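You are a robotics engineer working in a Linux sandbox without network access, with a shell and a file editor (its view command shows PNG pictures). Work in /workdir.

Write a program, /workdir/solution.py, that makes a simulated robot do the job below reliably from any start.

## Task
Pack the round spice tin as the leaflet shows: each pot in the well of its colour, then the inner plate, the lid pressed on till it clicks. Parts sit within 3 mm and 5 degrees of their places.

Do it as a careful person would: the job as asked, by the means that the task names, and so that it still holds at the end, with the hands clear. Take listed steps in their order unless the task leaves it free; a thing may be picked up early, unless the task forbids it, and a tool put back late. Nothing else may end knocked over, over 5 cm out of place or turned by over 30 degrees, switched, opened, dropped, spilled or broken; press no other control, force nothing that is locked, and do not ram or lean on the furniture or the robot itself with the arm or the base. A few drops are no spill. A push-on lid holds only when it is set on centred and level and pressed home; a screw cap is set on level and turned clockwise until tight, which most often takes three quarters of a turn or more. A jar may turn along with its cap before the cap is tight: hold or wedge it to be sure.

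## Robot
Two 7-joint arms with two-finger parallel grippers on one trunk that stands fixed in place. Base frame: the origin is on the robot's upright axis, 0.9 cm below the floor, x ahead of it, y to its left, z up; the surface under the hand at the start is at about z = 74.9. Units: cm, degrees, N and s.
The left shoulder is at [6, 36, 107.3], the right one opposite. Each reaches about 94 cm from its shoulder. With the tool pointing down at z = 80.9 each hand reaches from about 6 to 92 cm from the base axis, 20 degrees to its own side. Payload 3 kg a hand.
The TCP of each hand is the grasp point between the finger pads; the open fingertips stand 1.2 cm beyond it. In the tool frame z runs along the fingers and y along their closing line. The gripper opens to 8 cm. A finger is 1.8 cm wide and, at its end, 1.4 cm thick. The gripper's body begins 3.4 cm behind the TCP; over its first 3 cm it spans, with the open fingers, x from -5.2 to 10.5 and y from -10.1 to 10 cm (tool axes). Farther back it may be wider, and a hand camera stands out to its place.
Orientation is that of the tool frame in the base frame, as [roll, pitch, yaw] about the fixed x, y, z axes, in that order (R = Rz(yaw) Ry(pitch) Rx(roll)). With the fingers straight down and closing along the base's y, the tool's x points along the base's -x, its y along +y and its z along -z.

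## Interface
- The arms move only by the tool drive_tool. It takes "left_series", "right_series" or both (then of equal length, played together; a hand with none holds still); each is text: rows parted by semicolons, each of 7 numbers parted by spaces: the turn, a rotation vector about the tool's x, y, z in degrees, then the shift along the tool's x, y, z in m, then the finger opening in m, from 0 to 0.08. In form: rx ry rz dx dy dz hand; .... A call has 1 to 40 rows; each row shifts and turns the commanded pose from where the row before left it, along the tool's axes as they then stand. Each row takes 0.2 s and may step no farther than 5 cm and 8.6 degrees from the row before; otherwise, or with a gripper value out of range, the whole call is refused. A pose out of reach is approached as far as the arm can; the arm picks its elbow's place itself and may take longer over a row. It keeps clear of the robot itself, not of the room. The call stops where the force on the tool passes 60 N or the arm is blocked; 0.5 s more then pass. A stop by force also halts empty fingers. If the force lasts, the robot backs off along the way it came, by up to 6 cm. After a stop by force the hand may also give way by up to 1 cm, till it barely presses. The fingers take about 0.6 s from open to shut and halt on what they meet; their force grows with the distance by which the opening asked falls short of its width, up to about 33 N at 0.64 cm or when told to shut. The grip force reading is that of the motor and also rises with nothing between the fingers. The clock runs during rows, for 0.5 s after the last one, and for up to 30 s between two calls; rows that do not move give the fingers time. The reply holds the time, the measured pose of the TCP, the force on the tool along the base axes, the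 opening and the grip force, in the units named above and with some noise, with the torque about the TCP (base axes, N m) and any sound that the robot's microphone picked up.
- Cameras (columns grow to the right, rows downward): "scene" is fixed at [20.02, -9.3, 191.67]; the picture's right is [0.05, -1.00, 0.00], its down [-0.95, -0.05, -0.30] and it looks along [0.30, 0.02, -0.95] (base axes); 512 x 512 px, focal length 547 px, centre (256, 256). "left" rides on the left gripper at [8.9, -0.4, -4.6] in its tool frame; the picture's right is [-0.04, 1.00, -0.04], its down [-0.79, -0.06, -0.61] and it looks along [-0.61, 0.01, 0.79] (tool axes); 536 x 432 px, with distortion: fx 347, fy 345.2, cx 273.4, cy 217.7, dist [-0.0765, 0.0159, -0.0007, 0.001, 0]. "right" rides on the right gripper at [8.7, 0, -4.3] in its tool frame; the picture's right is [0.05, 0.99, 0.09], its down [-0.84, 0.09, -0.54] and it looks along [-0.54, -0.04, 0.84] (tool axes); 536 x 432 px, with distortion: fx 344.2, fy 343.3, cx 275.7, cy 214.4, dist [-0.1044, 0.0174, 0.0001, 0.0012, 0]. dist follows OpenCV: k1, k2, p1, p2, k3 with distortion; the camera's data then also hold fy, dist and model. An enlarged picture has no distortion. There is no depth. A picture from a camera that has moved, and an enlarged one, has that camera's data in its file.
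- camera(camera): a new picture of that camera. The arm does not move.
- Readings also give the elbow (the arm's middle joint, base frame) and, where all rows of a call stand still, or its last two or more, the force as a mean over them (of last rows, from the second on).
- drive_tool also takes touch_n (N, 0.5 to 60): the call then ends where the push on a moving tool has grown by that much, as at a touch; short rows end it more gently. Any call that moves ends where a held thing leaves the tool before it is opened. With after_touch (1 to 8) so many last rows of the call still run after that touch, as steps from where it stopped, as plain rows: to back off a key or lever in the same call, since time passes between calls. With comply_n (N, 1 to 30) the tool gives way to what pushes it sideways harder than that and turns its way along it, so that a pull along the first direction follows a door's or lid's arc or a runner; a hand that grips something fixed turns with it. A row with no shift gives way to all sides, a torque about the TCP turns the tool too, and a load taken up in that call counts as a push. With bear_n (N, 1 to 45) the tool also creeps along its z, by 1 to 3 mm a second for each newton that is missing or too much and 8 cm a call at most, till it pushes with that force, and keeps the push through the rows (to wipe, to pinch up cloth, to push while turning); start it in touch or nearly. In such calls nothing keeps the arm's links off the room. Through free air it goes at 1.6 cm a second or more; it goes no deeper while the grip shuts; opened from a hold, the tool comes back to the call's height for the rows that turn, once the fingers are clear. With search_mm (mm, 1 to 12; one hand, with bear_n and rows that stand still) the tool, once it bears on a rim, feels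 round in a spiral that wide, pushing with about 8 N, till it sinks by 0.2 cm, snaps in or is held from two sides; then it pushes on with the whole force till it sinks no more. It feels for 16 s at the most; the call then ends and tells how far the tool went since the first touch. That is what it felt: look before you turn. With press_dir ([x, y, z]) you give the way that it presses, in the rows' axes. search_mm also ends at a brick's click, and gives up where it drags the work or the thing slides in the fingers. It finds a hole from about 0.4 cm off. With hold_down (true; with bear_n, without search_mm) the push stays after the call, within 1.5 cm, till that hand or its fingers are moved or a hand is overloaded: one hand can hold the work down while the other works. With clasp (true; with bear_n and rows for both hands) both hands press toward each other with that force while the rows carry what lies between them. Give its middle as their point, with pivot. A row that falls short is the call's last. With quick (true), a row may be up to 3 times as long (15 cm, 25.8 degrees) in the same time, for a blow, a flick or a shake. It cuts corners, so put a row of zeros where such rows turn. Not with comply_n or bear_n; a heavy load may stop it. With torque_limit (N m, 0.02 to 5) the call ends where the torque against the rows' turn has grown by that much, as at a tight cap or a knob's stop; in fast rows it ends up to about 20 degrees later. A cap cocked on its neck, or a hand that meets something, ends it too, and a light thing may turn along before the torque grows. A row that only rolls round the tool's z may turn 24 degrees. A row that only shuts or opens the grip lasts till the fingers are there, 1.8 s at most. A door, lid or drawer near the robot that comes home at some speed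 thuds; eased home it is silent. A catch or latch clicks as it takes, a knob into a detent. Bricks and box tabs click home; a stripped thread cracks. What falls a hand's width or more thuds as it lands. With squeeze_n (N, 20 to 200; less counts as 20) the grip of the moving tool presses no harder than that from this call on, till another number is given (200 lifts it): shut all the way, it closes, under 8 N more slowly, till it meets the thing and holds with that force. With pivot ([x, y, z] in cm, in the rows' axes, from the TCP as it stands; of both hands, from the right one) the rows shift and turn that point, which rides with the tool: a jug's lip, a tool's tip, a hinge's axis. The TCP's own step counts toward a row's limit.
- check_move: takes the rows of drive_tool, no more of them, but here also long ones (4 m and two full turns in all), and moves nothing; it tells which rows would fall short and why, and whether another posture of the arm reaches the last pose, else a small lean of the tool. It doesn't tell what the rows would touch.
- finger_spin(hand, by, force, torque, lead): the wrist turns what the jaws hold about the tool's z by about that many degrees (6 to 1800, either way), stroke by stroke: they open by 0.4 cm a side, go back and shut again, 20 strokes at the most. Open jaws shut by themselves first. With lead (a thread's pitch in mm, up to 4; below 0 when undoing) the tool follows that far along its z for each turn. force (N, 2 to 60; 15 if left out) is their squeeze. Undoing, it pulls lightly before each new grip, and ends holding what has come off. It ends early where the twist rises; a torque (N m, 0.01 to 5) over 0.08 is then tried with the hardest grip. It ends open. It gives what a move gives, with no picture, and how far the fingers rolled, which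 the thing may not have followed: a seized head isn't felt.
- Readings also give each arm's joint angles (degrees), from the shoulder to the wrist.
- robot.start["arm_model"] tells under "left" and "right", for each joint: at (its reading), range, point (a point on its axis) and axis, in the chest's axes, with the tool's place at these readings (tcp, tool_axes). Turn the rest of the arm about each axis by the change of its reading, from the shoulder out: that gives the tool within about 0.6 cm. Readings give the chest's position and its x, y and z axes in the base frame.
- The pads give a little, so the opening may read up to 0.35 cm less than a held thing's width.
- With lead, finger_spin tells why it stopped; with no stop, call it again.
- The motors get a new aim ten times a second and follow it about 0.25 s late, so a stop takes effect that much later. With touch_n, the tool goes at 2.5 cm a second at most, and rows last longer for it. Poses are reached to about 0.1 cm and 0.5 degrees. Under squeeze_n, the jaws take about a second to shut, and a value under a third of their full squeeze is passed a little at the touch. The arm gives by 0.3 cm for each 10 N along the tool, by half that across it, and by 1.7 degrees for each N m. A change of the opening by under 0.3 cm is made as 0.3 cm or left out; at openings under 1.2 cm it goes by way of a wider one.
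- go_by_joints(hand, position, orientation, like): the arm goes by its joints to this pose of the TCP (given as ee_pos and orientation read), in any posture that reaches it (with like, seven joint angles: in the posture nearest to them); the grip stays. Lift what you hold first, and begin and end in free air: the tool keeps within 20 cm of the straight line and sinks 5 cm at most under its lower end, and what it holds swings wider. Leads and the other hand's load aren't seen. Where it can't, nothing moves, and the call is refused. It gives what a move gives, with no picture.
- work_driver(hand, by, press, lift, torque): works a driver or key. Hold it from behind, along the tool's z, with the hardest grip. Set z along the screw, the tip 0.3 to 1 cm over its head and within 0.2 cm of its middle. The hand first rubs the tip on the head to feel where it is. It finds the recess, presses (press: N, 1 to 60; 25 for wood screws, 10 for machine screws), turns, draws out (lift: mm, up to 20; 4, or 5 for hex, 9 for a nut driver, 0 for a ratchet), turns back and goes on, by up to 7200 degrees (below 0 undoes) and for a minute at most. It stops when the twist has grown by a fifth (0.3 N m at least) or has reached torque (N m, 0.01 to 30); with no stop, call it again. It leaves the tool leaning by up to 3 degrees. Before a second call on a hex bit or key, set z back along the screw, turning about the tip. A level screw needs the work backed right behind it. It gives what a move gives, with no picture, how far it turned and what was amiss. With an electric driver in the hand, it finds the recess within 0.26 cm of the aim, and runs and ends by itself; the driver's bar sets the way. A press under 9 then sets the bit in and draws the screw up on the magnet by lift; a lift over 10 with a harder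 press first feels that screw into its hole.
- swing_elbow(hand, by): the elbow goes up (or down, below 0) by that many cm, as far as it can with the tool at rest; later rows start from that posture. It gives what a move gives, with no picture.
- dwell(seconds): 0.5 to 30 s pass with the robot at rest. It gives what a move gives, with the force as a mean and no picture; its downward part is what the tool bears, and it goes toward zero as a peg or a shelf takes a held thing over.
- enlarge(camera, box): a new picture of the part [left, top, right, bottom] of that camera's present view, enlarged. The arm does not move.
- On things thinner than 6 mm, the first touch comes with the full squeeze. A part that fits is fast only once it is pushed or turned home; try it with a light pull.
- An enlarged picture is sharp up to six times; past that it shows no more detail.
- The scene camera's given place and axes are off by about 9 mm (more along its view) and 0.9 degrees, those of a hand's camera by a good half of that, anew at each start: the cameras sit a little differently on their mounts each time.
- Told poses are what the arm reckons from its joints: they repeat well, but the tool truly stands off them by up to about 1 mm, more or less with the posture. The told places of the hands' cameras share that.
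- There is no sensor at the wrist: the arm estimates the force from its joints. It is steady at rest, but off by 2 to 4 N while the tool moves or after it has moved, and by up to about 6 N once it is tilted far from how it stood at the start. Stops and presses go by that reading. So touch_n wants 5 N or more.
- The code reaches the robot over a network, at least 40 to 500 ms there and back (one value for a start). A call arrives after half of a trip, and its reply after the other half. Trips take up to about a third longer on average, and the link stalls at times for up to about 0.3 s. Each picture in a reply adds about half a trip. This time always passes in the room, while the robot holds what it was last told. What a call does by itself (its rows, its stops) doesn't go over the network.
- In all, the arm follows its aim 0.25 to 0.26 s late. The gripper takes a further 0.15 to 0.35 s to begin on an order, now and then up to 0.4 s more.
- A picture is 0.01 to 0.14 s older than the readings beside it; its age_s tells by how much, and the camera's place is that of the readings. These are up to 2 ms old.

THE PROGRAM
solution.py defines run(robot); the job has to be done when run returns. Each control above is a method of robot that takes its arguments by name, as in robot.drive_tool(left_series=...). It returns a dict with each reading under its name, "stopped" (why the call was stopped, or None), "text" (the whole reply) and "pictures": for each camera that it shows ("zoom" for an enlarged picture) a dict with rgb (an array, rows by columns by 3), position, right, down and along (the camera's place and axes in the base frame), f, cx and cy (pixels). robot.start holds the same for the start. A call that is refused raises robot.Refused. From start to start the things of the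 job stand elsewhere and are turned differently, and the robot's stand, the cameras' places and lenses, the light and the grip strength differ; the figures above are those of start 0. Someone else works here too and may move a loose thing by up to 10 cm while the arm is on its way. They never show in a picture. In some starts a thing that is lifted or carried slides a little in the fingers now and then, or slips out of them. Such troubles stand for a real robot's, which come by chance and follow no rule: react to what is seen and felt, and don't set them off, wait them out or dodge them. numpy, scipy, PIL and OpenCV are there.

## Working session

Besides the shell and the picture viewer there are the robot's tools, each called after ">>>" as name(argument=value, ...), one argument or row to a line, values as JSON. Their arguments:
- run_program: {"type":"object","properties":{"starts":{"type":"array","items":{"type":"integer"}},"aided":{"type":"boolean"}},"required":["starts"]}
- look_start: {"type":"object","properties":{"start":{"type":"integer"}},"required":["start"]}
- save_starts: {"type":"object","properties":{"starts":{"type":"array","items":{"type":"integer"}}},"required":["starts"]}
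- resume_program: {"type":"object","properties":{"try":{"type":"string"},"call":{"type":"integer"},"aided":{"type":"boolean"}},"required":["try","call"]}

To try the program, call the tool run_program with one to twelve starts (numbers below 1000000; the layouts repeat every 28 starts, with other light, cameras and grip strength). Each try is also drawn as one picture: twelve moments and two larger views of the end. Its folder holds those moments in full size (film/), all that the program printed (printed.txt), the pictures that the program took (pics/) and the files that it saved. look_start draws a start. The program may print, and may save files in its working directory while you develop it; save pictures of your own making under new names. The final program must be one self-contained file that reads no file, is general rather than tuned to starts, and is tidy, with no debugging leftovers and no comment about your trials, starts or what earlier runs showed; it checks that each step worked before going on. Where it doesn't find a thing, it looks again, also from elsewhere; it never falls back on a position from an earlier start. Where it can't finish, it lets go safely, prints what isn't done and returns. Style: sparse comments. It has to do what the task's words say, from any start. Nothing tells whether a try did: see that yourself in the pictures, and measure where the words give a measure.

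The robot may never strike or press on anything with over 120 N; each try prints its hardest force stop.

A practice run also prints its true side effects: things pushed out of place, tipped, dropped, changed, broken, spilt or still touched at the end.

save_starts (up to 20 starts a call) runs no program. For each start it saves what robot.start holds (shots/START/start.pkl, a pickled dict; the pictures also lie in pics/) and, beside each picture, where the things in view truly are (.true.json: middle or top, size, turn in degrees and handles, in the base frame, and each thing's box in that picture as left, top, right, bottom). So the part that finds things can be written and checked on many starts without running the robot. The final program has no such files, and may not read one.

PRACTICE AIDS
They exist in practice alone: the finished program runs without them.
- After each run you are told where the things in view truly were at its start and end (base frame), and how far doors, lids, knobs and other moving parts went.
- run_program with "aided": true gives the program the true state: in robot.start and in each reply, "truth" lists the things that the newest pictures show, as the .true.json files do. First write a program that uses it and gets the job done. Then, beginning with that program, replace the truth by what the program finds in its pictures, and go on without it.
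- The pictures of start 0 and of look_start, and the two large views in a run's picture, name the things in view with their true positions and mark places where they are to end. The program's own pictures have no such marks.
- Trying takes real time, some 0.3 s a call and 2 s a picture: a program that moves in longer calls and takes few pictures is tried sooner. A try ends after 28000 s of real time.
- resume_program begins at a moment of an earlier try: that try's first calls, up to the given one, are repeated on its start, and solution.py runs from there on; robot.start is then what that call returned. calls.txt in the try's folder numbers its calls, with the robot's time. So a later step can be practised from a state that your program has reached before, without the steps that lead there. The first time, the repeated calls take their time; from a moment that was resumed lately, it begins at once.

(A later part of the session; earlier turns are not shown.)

View /workdir/tmp/g.png

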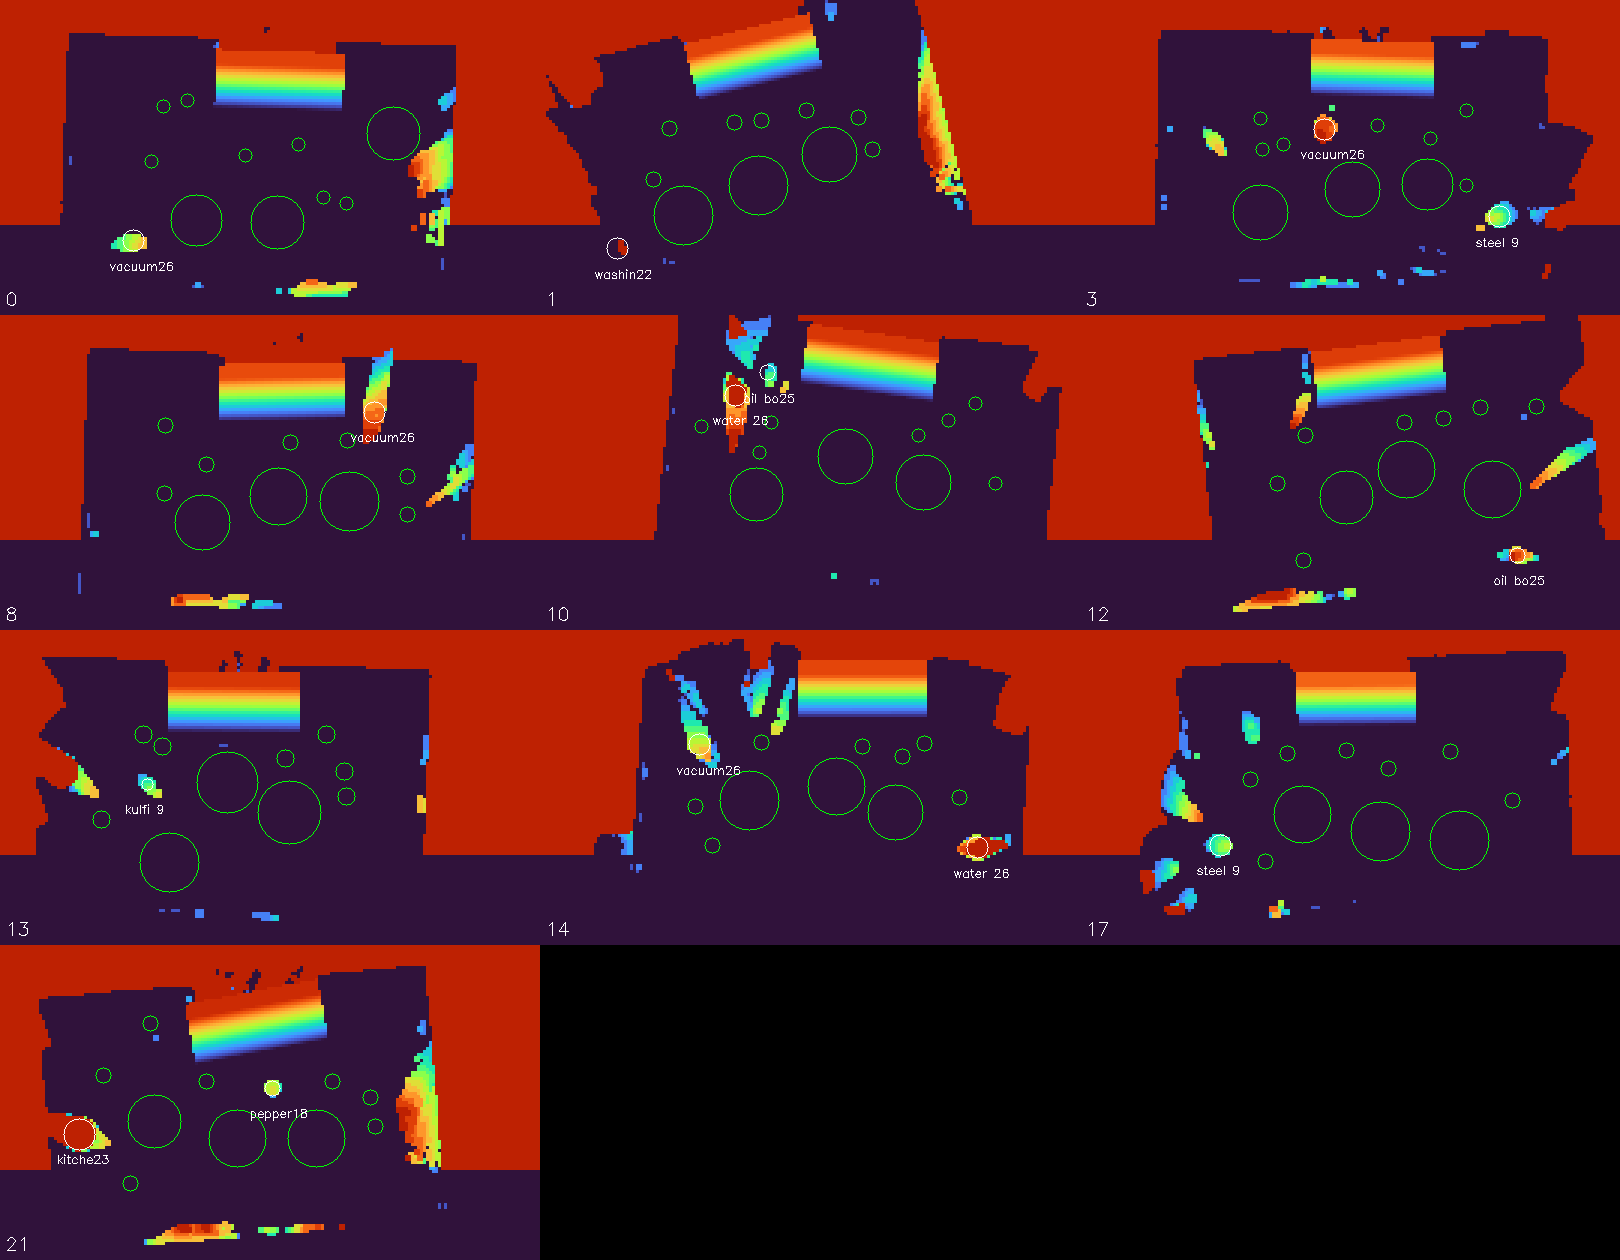

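```bash
cd /workdir && ls -la . src tmp | head -100 && cat src/a_core.py
```

```text
.:
total 44
drwxr-xr-x  8 agent agent 4096 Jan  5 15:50 .
drwxr-xr-x 22 root  root  4096 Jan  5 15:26 ..
-rw-r--r--  1 agent agent 2491 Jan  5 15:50 base.py
drwxr-xr-x  2 agent agent 4096 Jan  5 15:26 pics
drwxr-xr-x 17 agent agent 4096 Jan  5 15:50 runs
drwxr-xr-x 30 agent agent 4096 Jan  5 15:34 shots
-rw-r--r--  1 agent agent 4934 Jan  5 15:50 solution.py
drwxr-xr-x  2 agent agent 4096 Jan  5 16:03 src
drwxr-xr-x  3 agent agent 4096 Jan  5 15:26 start0
drwxr-xr-x  2 agent agent 4096 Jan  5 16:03 tmp

src:
total 52
drwxr-xr-x 2 agent agent  4096 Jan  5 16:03 .
drwxr-xr-x 8 agent agent  4096 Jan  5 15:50 ..
-rw-r--r-- 1 agent agent 13252 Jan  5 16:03 a_core.py
-rw-r--r-- 1 agent agent  9912 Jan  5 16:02 b_find.py
-rw-r--r-- 1 agent agent  8886 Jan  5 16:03 b_map.py
-rw-r--r-- 1 agent agent  2802 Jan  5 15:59 c_world.py

tmp:
total 1044316
drwxr-xr-x 2 agent agent      4096 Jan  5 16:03 .
drwxr-xr-x 8 agent agent      4096 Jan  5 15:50 ..
-rw-r--r-- 1 agent agent      1014 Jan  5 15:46 a.py
-rw-r--r-- 1 agent agent      3253 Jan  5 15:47 cal0.pkl
-rw-r--r-- 1 agent agent    159486 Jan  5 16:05 g.png
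-rw-r--r-- 1 agent agent       752 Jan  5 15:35 grid.py
-rw-r--r-- 1 agent agent      1479 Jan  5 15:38 kin.py
-rw-r--r-- 1 agent agent      1154 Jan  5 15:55 lib.py
-rw-r--r-- 1 agent agent   3342901 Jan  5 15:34 m0.png
-rw-r--r-- 1 agent agent   3460321 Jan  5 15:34 m18.png
-rw-r--r-- 1 agent agent    389101 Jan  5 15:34 m27.png
-rw-r--r-- 1 agent agent   3573535 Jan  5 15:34 m9.png
-rw-r--r-- 1 agent agent      2772 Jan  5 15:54 meas.py
-rw-r--r-- 1 agent agent      1172 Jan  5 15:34 mont.py
-rw-r--r-- 1 agent agent       710 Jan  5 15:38 ortho0.py
-rw-r--r-- 1 agent agent      2411 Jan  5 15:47 polar.py
-rw-r--r-- 1 agent agent      1790 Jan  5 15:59 t1.py
-rw-r--r-- 1 agent agent      1463 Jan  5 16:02 t2.py
-rw-r--r-- 1 agent agent      1238 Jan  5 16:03 t3.py
-rw-r--r-- 1 agent agent      4154 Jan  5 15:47 v0.py
-rw-r--r-- 1 agent agent 105838998 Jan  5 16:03 w0.pkl
-rw-r--r-- 1 agent agent 105794047 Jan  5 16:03 w1.pkl
-rw-r--r-- 1 agent agent 105746510 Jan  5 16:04 w10.pkl
-rw-r--r-- 1 agent agent 105802950 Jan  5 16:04 w12.pkl
-rw-r--r-- 1 agent agent 105838394 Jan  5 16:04 w13.pkl
-rw-r--r-- 1 agent agent 105866536 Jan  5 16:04 w14.pkl
-rw-r--r-- 1 agent agent 105735005 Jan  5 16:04 w17.pkl
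-rw-r--r-- 1 agent agent 105962591 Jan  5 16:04 w21.pkl
-rw-r--r-- 1 agent agent 105918259 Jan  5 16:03 w3.pkl
-rw-r--r-- 1 agent agent 105859512 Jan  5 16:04 w8.pkl
"""Packs the spice tin: pots in the leaflet's order, then the inner plate, then the lid.

Lengths are in cm, in the base frame. Parts are described for a tin of radius 10;
the common scale, the table's height and the cameras' mounts are measured on the spot.
"""
import itertools
from collections import namedtuple

import cv2
import numpy as np
from scipy import ndimage
from scipy.optimize import least_squares, linear_sum_assignment
from scipy.spatial.transform import Rotation

UP = np.array([0.0, 0.0, 1.0])
SIDES = {"left": 1, "right": -1}
FINGERTIP, PALM = 1.2, 3.4

# A ring is a visible circular edge: radius, height, and the half on which a camera sees it.
FAR, ALL, NEAR = -1, 0, 1
Shape = namedtuple("Shape", "radius top face knob height seat rings")
POT = Shape(2.8, 3.56, 3.6, 0.75, 5.3, 0.6,
            ((2.8, 3.56, FAR), (2.8, 2.92, NEAR), (2.66, 0.2, NEAR), (0.75, 5.27, FAR)))
PLATE = Shape(9.5, 1.0, 0.4, 0.9, 2.1, 6.2,
              ((9.48, 1.0, FAR), (9.48, 0.18, NEAR), (0.85, 2.05, FAR)))
LID = Shape(10.05, 1.0, 1.0, 1.2, 3.2, 8.0,
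            ((10.07, 0.94, FAR), (10.07, 0.85, NEAR), (1.16, 3.13, FAR)))
TIN = Shape(10.0, 8.7, 8.7, 0.0, 8.7, 0.0,
            ((10.01, 8.7, FAR), (10.01, 8.55, NEAR), (9.73, 8.7, FAR), (9.68, 8.72, NEAR)))
WELL_PITCH, WELL_RADIUS, WELL_TOP = 6.23, 3.05, 2.0
LEDGE_RADIUS = 9.2
WELLS = np.array([[0, 0, 0]] + [[WELL_PITCH * np.cos(a), WELL_PITCH * np.sin(a), 0]
                                for a in np.radians(range(0, 360, 60))])
COLOURS = {"red": (142, 34, 30), "pink": (178, 102, 131), "yellow": (163, 129, 20),
           "green": (46, 104, 48), "brown": (88, 56, 36), "white": (172, 172, 172),
           "black": (33, 33, 33)}


class Trouble(Exception):
    """A step did not work out."""


def norm(v):
    return np.linalg.norm(v, axis=-1)


def turn(vector):
    return cv2.Rodrigues(np.asarray(vector, float))[0]


def turn_vector(matrix):
    return Rotation.from_matrix(matrix).as_rotvec()


def heading(angle):
    return np.stack([np.cos(angle), np.sin(angle), np.zeros_like(angle, float)], -1)


def around(count):
    return heading(np.linspace(0, 2 * np.pi, count, endpoint=False))


def lattice(*axes):
    return np.stack(np.meshgrid(*axes, indexing="ij"), -1)


def span(reach, step):
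    count = int(round(reach / step))
    return np.arange(-count, count + 1) * step


def at_height(point, z):
    return np.array([point[0], point[1], z], float)


def sample(image, pixels):
    flat = pixels.reshape(-1, 2).astype(np.float32)
    count = len(flat)
    width = min(max(count, 1), 4096)
    block = np.zeros((count // width + 1, width, 2), np.float32)
    block.reshape(-1, 2)[:count] = flat
    out = cv2.remap(image, block, None, cv2.INTER_LINEAR, borderMode=cv2.BORDER_REPLICATE)
    return out.reshape(-1, *image.shape[2:])[:count].reshape(pixels.shape[:-1] + image.shape[2:])


class Part:
    """A round part; pos is the middle of its underside."""

    def __init__(self, name, shape, pos, scale, spin=(0.0, 0.0, 0.0)):
        self.name, self.shape, self.scale = name, shape, scale
        self.pos, self.spin = np.array(pos, float), np.array(spin, float)

    def moved(self, pos, spin=None):
        return Part(self.name, self.shape, pos, self.scale, self.spin if spin is None else spin)

    @property
    def radius(self):
        return self.shape.radius * self.scale

    @property
    def axis(self):
        return turn(self.spin)[:, 2]

    @property
    def tilt(self):
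        return np.degrees(np.arccos(np.clip(self.axis[2], -1, 1)))

    def place(self, local):
        return self.pos + self.scale * np.asarray(local) @ turn(self.spin).T

    def local(self, points):
        return (points - self.pos) @ turn(self.spin) / self.scale

    def hides(self, eye, points):
        """Which of the points lie behind this part as seen from eye."""
        eye, points = self.local(eye), self.local(points)
        ray = eye - points
        rise = np.where(abs(ray[..., 2]) < 1e-6, 1e-6, ray[..., 2])
        nearest = -(points[..., :2] * ray[..., :2]).sum(-1) / ((ray[..., :2] ** 2).sum(-1) + 1e-9)

        def level(z):
            return np.clip((z - points[..., 2]) / rise, 0, 1)

        def off_axis(t):
            return norm(points[..., :2] + t[..., None] * ray[..., :2])

        def meets(radius, top):
            low, high = np.minimum(level(0), level(top)), np.maximum(level(0), level(top))
            return (high > low) & (off_axis(np.clip(nearest, low, high)) < radius + 0.15)

        solid = meets(self.shape.radius, self.shape.top)
        if self.shape != TIN:
            return solid | meets(self.shape.knob, self.shape.height)
        walled = (off_axis(level(TIN.top)) > 9.55) | (
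            (off_axis(level(PLATE.seat)) > LEDGE_RADIUS - 0.15) & (points[..., 2] < PLATE.seat - 0.3))
        return np.where(norm(points[..., :2]) < 9.7, walled, solid)

    def outline(self, view, others=(), wells=True):
        """Local points and tangents of the edges that this view should show."""
        eye = self.local(view.eye)
        rings = [(np.zeros(3), *ring) for ring in self.shape.rings]
        if self.shape == TIN and wells:
            rings += [(middle, WELL_RADIUS, WELL_TOP, ALL) for middle in WELLS]
        points, tangents = [], []
        for middle, radius, z, side in rings:
            out = around(int(30 * radius ** 0.7))
            out = out[(out @ (eye - middle) - radius) * side * np.sign(eye[2] - z) >= 0]
            points.append(middle + radius * out + z * UP)
            tangents.append(np.cross(UP, out))
        points, tangents = np.concatenate(points), np.concatenate(tangents)
        placed = self.place(points)
        keep = view.shows(placed, [p for p in others if p.name != self.name])
        if self.shape == TIN:
            keep &= (points[:, 2] > WELL_TOP + 1) | ~self.hides(view.eye, placed)
        return points[keep], tangents[keep], keep.mean()


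class Camera:
    """What is learnt about a camera: its mount's error (shift, turn) and its colour cast."""

    def __init__(self):
        self.mount = np.zeros(6)
        self.gain = np.ones(3, np.float32)


class View:
    def __init__(self, picture, camera, tool=None):
        self.camera, self.tool = camera, tool
        self.rgb = picture["rgb"].astype(np.float32)
        self.told_eye = np.array(picture["position"], float)
        u, _, v = np.linalg.svd(np.array([picture["right"], picture["down"], picture["along"]], float))
        self.told_axes = u @ v
        self.focal = np.array([picture["f"], picture.get("fy", picture["f"])])
        self.centre = np.array([picture["cx"], picture["cy"]]) - 0.5
        self.dist = np.array(picture.get("dist", np.zeros(5)), float)
        self.fields = {}
        self.mask_fingers()

    def mask_fingers(self, margin=0.25):
        self.clear = np.zeros(self.rgb.shape[:2], np.uint8)
        self.clear[3:-3, 3:-3] = 255
        if self.tool is None:
            return
        pos, axes, opening = self.tool
        for side, (low, high, thick) in itertools.product((-1, 1), ((-1, FINGERTIP, 1.5), (-3.4, -1, 3.2))):
            box = lattice([-1 - margin, 1 + margin], side * (opening / 2 + np.array([-margin, thick + margin])),
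                          [low, high + margin]).reshape(-1, 3)
            corners = np.clip(self.project(pos + box @ axes.T), -3000, 3000).astype(np.int32)
            cv2.fillConvexPoly(self.clear, cv2.convexHull(corners), 0)

    @property
    def eye(self):
        return self.told_eye + self.camera.mount[:3] @ self.told_axes

    def project(self, points, mount=None):
        mount = self.camera.mount if mount is None else mount
        q = (points - self.told_eye - mount[:3] @ self.told_axes) @ (turn(mount[3:]) @ self.told_axes).T
        depth = np.maximum(q[..., 2], 1e-2)
        x, y = q[..., 0] / depth, q[..., 1] / depth
        k1, k2, p1, p2, k3 = self.dist
        r2 = np.minimum(x * x + y * y, 2.2)
        gain = 1 + r2 * (k1 + r2 * (k2 + r2 * k3)) + 2 * np.clip(p1 * y + p2 * x, -0.01, 0.01)
        return np.stack([x * gain + p2 * r2, y * gain + p1 * r2], -1) * self.focal + self.centre

    def pixel_size(self, point):
        return norm(point - self.eye) / self.focal[0]

    def shows(self, points, parts=()):
        seen = sample(self.clear, self.project(points)) > 250
        for part in parts:
            seen &= ~part.hides(self.eye, points)
        return seen

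    def colours(self, points):
        return sample(self.rgb, self.project(points)) * self.camera.gain

    def field(self, blur):
        if blur not in self.fields:
            self.fields[blur] = edge_field(self.rgb, blur) * (self.clear[..., None] > 0)
        return self.fields[blur]

    def normals(self, points, tangents):
        along = self.project(points + 0.01 * tangents) - self.project(points)
        return along[:, ::-1] * [-1, 1] / (norm(along)[:, None] + 1e-12)

    def agreement(self, points, normals, blur=0.8):
        """From -1 to 1: how clearly an edge with the given normal runs through each point."""
        doubled = np.stack([normals[:, 0] ** 2 - normals[:, 1] ** 2, 2 * normals.prod(1)], -1)
        return (sample(self.field(blur), self.project(points)) * doubled).sum(-1)

    def edges(self, points, normals, reach):
        """The nearest clear edge across each point, in pixels, and whether there is one."""
        steps = span(reach + 2, 0.25)
        start = self.project(points)
        line = start[:, None] + steps[:, None] * normals[:, None]
        beside = (normals[:, ::-1] * [-1, 1])[:, None]
        profile = sum(sample(self.rgb, line + k * beside) for k in (-1.2, 0, 1.2)) / 3
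        slope = 4 * norm(ndimage.gaussian_filter1d(profile, 2.4, axis=1, order=1, mode="nearest"))
        peak = (slope == ndimage.maximum_filter1d(slope, 7, axis=1)) & (abs(steps) <= reach)
        merit = slope * peak * np.exp(-(steps / reach) ** 2)
        row, best = np.arange(len(start)), np.clip(merit.argmax(1), 1, len(steps) - 2)
        before, here, after = (slope[row, best + k] for k in (-1, 0, 1))
        shift = steps[best] + 0.25 * np.clip((after - before) / (2 * (2 * here - before - after) + 1e-6), -1, 1)
        found = start + shift[:, None] * normals
        return found, peak[row, best] & (here > 3.5) & (sample(self.clear, found) > 250)


def edge_field(rgb, blur):
    """Edge direction as (cos 2a, sin 2a), fading out where the contrast is low."""
    image = cv2.GaussianBlur(np.sqrt(rgb + 10), (0, 0), blur)
    gx, gy = (cv2.Sobel(image, -1, *order, scale=(blur + 0.5) / 8) for order in ((1, 0), (0, 1)))
    xx, yy, xy = (cv2.transform(a, np.ones((1, 3))) for a in (gx * gx, gy * gy, gx * gy))
    return np.stack([xx - yy, 2 * xy], -1) / (xx + yy + 0.09)[..., None]


def match(view, part, reach, others=(), rise=0.0, wells=True):
    """Slides the part's outline over the picture; gives the best place and its score."""
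    local, tangents, _ = part.outline(view, others, wells)
    if len(local) < 12:
        return part, 0.0
    stride = 1 + len(local) // 220
    points = part.place(local[::stride])
    normals = view.normals(points, tangents[::stride] @ turn(part.spin).T)
    pixel = view.pixel_size(points.mean(0))
    blur = 0.8 if pixel > 0.08 else 1.6
    step = 1.2 * blur * pixel
    shifts = lattice(span(reach, step), span(reach, step), span(rise, 2 * step)).reshape(-1, 3)
    scores = view.agreement(points + shifts[:, None], normals, blur).mean(1)
    return part.moved(part.pos + shifts[scores.argmax()]), scores.max()


def trace(view, part, reach, others=(), wells=True):
    """Pairs outline points with picture edges: local points, pixels, normals, number sought."""
    local, tangents, _ = part.outline(view, others, wells)
    if not len(local):
        return local, np.zeros((0, 2)), np.zeros((0, 2)), 0
    points = part.place(local)
    normals = view.normals(points, tangents @ turn(part.spin).T)
    pixels, found = view.edges(points, normals, reach)
    return local[found], pixels[found], normals[found], len(local)


def refine(views, part, freedom, others=(), anchor=None, reaches=(4, 2.5, 1.5)):
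    """Fits the pose to the edges; gives it with the share of the outline that lies on edges.

    freedom: how far x, y, z (cm) and the three turns (rad) may stray from the anchor's.
    """
    anchor = anchor or part
    freedom = np.array(freedom, float)
    free = freedom > 0

    def posed(x):
        change = np.zeros(6)
        change[free] = x * freedom[free]
        return anchor.moved(anchor.pos + change[:3], turn_vector(turn(change[3:]) @ turn(anchor.spin)))

    def misfit(x):
        trial = posed(x)
        return np.concatenate([((view.project(trial.place(local)) - pixels) * normals).sum(1)
                               for view, (local, pixels, normals, _) in zip(views, traces)] + [0.5 * x])

    x = np.r_[part.pos - anchor.pos, turn_vector(turn(part.spin) @ turn(anchor.spin).T)][free] / freedom[free]
    for reach in reaches:
        traces = [trace(view, posed(x), reach, others) for view in views]
        x = least_squares(misfit, x, loss="soft_l1", f_scale=0.3, xtol=1e-4, ftol=1e-5).x
    sought = sum(t[3] for t in traces)
    return posed(x), (abs(misfit(x)[:-len(x)]) < 0.9).sum() / max(sought, 20)
```

```bash
cd /workdir && cat src/b_find.py src/c_world.py
```

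```text
class Chart:
    """A level grid over the table; rows run along x, columns along y."""

    def __init__(self, step, low=(15.0, -90.0), high=(120.0, 90.0)):
        self.step, self.low = step, np.array(low, float)
        self.xy = lattice(np.arange(low[0], high[0], step), np.arange(low[1], high[1], step))

    def level(self, z):
        return np.dstack([self.xy, np.full(self.xy.shape[:2], z)])

    def read(self, layer, points):
        return sample(layer, ((points[..., :2] - self.low) / self.step)[..., ::-1])

    def peaks(self, layer, floor, gap, count):
        size = 2 * int(gap / self.step) + 1
        rows, cols = np.nonzero((layer == ndimage.maximum_filter(layer, size)) & (layer > floor))
        best = np.argsort(-layer[rows, cols])[:count]
        return list(zip(rows[best], cols[best]))

    def circles(self, view, z, radii):
        """For each radius, how well a level circle at height z round each cell lies on edges."""
        pixels = view.project(self.level(z))
        blur = self.step / view.pixel_size(at_height(view.eye, z)) / 2.5
        seen = cv2.erode(sample(view.clear, pixels), np.ones((3, 3))) > 250
        field = edge_field(sample(cv2.GaussianBlur(view.rgb, (0, 0), blur), pixels), 0.7) * seen[..., None]
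        scores = []
        for radius in np.asarray(radii) / self.step:
            offsets = lattice(*[span(radius + 2, 1)] * 2)
            angle = 2 * np.arctan2(offsets[..., 0], offsets[..., 1])
            ring = np.maximum(0, 1 - abs(norm(offsets) - radius))
            ring /= ring.sum()
            total = cv2.filter2D(field[..., 0], -1, ring * np.cos(angle), borderType=cv2.BORDER_CONSTANT)
            total += cv2.filter2D(field[..., 1], -1, ring * np.sin(angle), borderType=cv2.BORDER_CONSTANT)
            scores.append(total)
        return np.array(scores), seen


def tone(rgb):
    """Two colour ratios and the brightness, as logarithms."""
    log = np.log(np.asarray(rgb, np.float32) + 12)
    return np.stack([log[..., 0] - log[..., 1], log[..., 2] - log[..., 1], log.max(-1)], -1)


def shade(rgb):
    """A colour's hue and saturation, with its brightness counting for little."""
    rgb = np.asarray(rgb, np.float32) + 4
    top = rgb.max(-1, keepdims=True)
    return np.concatenate([rgb / top, 0.3 * np.log(top)], -1)


def colour_gaps(rgb):
    """How far a colour lies from each of COLOURS."""
    return norm(shade(rgb)[..., None, :] - shade(list(COLOURS.values())))


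def colour_name(rgb):
    return list(COLOURS)[colour_gaps(rgb).argmin()]


def face_colour(view, middle, radius, others=()):
    points = middle + radius * np.concatenate([share * around(16) for share in (0.55, 0.7, 0.85)])
    seen = view.shows(points, others)
    return np.median(view.colours(points[seen]), axis=0) if seen.mean() > 0.3 else None


def name_disc(view, middle, radius):
    """Tells the tin, the plate and the lid apart by what lies inside a large circle."""
    points = middle + radius * np.concatenate([share * around(40) for share in np.arange(0.25, 0.9, 0.1)])
    seen = view.shows(points)
    if seen.mean() < 0.5:
        return None
    red, blue, light = tone(view.colours(points[seen])).T
    if np.mean((blue < -0.55) & (red > 0) & (red < 0.75)) > 0.85:
        return "plate"
    if np.mean(np.hypot(red - np.median(red), blue - np.median(blue)) < 0.1) > 0.85:
        knob = middle + lattice(span(2, 0.25), span(2, 0.25), [1.0]).reshape(-1, 3)
        dark = np.mean(tone(view.colours(knob))[:, 2] < np.median(light) - 0.5)
        return "lid" if dark > 0.1 and np.hypot(np.median(red), np.median(blue)) < 0.3 else None
    hues = [red > 0.8, (red < -0.4) & (blue < -0.3), (blue < -0.8) & (red < 0.6), (red > 0.3) & (blue > 0.1)]
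    return "tin" if sum(hue.mean() > 0.015 for hue in hues) >= 2 else None


def find_discs(view, table):
    """The tin, plate and lid as they appear in one view."""
    chart, radii, found = Chart(0.4), np.arange(8.2, 11.5, 0.25), {}
    for z, shapes in ((TIN.top, {"tin": TIN}), (LID.top, {"plate": PLATE, "lid": LID})):
        scores, _ = chart.circles(view, table + z, radii)
        for cell in chart.peaks(scores.max(0), 0.42, 6, 5):
            radius = radii[scores[:, cell[0], cell[1]].argmax()]
            name = name_disc(view, at_height(chart.xy[cell], table + z), radius)
            if name in shapes and name not in found:
                found[name] = Part(name, shapes[name], at_height(chart.xy[cell], table),
                                   radius / shapes[name].radius)
    return list(found.values())


def judge_pot(views, pot, others):
    """The score of the pot's outline and its colour in each view that shows enough of it."""
    scores, colours = [], []
    others = [p for p in others if p.name != pot.name]
    for view in views:
        if not view.shows(pot.place(POT.top * UP)):
            continue
        local, tangents, share = pot.outline(view, others)
        colour = face_colour(view, pot.place(POT.top * UP), pot.radius, others)
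        if share > 0.55 and colour is not None:
            points = pot.place(local)
            scores.append(view.agreement(points, view.normals(points, tangents)).mean())
            colours.append(colour)
    return np.array(scores), np.array(colours)


def find_pots(views, table, scale, others, chart):
    """The best upright pot of each colour that stands on the table within the chart."""
    total, count = 0, 0
    for view in views:
        scores, seen = chart.circles(view, table + 3.3 * scale, [POT.radius * scale])
        total, count = total + scores[0] * seen, count + seen
    best = {}
    for cell in chart.peaks(total / np.maximum(count, 1), 0.25, 2, 40):
        pot = Part("pot", POT, at_height(chart.xy[cell], table), scale)
        if any(norm((pot.pos - p.pos)[:2]) < p.radius + pot.radius - 1 for p in others):
            continue
        showing = [view for view in views if view.shows(pot.place(POT.top * UP))]
        pot, share = refine(showing, pot, [1, 1, 0, 0, 0, 0], others, reaches=(4, 1.5))
        scores, colours = judge_pot(showing, pot, others)
        if len(scores) < min(2, len(views)):
            continue
        good = scores >= np.median(scores)
        gaps = np.median(colour_gaps(colours[good]), axis=0)
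        pot.name = list(COLOURS)[gaps.argmin()]
        merit = scores[good].mean() + share - 2 * gaps.min()
        DEBUG(pot, scores[good].mean(), share, gaps.min(), merit, np.median(colours[good], axis=0))
        if merit > best.get(pot.name, (0.95,))[0]:
            best[pot.name] = merit, pot
    return {name: pot for name, (_, pot) in best.items()}


def adjust(sightings, table, scale, tolerance, rounds=8):
    """Fits the cameras' mounts, the table's height, the scale and the parts' places together.

    A sighting is (view, part, local points, pixels, normals); the parts stand on the table.
    """
    cameras = list({id(s[0].camera): s[0].camera for s in sightings}.values())
    parts = list({id(s[1]): s[1] for s in sightings}.values())
    spread = np.array([0.5] * 3 + [0.008] * 3)
    split = 2 + 6 * len(cameras)

    def misfit(values, view, part, local, pixels, normals):
        points = [values[8], values[9], values[0]] + values[1] * local @ turn(values[10] * UP).T
        gaps = ((view.project(points, values[2:8] * spread) - pixels) * normals).sum(1)
        return gaps * view.pixel_size(part.pos) / tolerance

    x = np.concatenate([[table, scale]] + [c.mount / spread for c in cameras]
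                       + [[*p.pos[:2], p.spin[2]] for p in parts])
    pull, damping = np.zeros(len(x)), np.full(len(x), 0.01)
    pull[2:split], damping[split + 2::3] = 1, 1e5
    for _ in range(rounds):
        normal, slope = np.diag(pull + damping), pull * x
        for sighting in sightings:
            used = np.r_[0, 1, 2 + 6 * cameras.index(sighting[0].camera) + np.arange(6),
                         split + 3 * parts.index(sighting[1]) + np.arange(3)]
            gaps = misfit(x[used], *sighting)
            rates = np.array([misfit(x[used] + nudge, *sighting) - gaps for nudge in 1e-4 * np.eye(11)]) / 1e-4
            weighted = rates / (1 + gaps ** 2)
            normal[np.ix_(used, used)] += weighted @ rates.T
            slope[used] += weighted @ gaps
        x -= np.linalg.solve(normal, slope)
    for camera, mount in zip(cameras, x[2:split].reshape(-1, 6)):
        camera.mount = mount * spread
    for part, (px, py, yaw) in zip(parts, x[split:].reshape(-1, 3)):
        part.pos, part.spin, part.scale = np.array([px, py, x[0]]), yaw * UP, x[1]
    return x[0], x[1]


def turn_of_wells(views, tin, others=()):
    """The tin, turned by up to 30 degrees so that its wells lie on those in the pictures."""
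    def score(trial):
        total = 0.0
        for view in views:
            local, tangents, _ = trial.outline(view, others)
            points = trial.place(local)
            total += view.agreement(points, view.normals(points, tangents @ turn(trial.spin).T), 1.6).sum()
        return total

    return max((tin.moved(tin.pos, tin.spin + a * UP) for a in np.radians(span(30, 2))), key=score)


def name_wells(views, tin, others=()):
    """The well's number for each colour."""
    found = []
    for middle in WELLS:
        colours = [face_colour(view, tin.place(middle + WELL_TOP * UP), 2.6 * tin.scale, [tin, *others])
                   for view in views]
        colours = [c for c in colours if c is not None]
        if not colours:
            raise Trouble("a well can't be seen")
        found.append(np.mean(colours, axis=0))
    costs = colour_gaps(np.array(found) * np.mean(list(COLOURS.values())) / np.mean(found))
    numbers, colours = linear_sum_assignment(costs)
    DEBUG(costs[numbers, colours])
    if costs[numbers, colours].max() > 0.45:
        raise Trouble("the wells' colours are unclear")
    return {list(COLOURS)[c]: int(n) for n, c in zip(numbers, colours)}


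class World:
    """What is known about the table and the things on it."""

    def __init__(self):
        self.cameras = {name: Camera() for name in ("left", "right", "scene")}
        self.table, self.scale = 74.0, 1.0
        self.parts, self.wells, self.sightings = {}, {}, []

    @property
    def things(self):
        return list(self.parts.values())

    def locate_discs(self, seen):
        """Rough places of the large parts and rough mounts, from (view, part) pairs."""
        self.scale = np.median([part.scale for _, part in seen])
        seen = [(view, part) for view, part in seen if abs(part.scale / self.scale - 1) < 0.06]
        sightings = []
        for name in {part.name for _, part in seen}:
            group = [(view, part) for view, part in seen if part.name == name]
            places = np.array([part.pos for _, part in group])
            close = norm(places[:, None] - places) < 3.5
            members = close[close.sum(1).argmax()]
            part = self.parts[name] = group[0][1].moved(places[members].mean(0))
            out = around(8)
            local = part.shape.radius * out + part.shape.top * UP
            for view, apparent in itertools.compress(group, members):
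                points = apparent.place(local)
                sightings.append((view, part, local, view.project(points), view.normals(points, np.cross(UP, out))))
        self.table, self.scale = adjust(sightings, self.table, self.scale, 0.25, 25)

    def calibrate(self, views, parts, reaches, wells=True, keep=False):
        """Improves all estimates with the edges of these parts in these views."""
        for reach in reaches:
            fresh = []
            for view, part in itertools.product(views, parts):
                apparent = match(view, part, reach, self.things, wells=wells)[0] if reach else part
                *found, sought = trace(view, apparent, 2.5 if reach else 1.5, self.things, wells)
                if len(found[0]) > max(25, 0.55 * sought):
                    fresh.append((view, part, *found))
            self.table, self.scale = adjust(self.sightings + fresh, self.table, self.scale, 0.08 + reach / 8)
        for part in self.things:
            part.scale = self.scale
            if abs(part.pos[2] - self.table) < 0.4:
                part.pos[2] = self.table
        if keep:
            self.sightings += fresh

    def balance_colours(self, views):
        lid = self.parts["lid"]
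        for camera in self.cameras.values():
            greys = [face_colour(view, lid.place(LID.top * UP), lid.radius) for view in views if view.camera is camera]
            greys = [grey.mean() / grey for grey in greys if grey is not None]
            if greys:
                camera.gain = np.clip(camera.gain * np.median(greys, axis=0), 0.8, 1.25)
```

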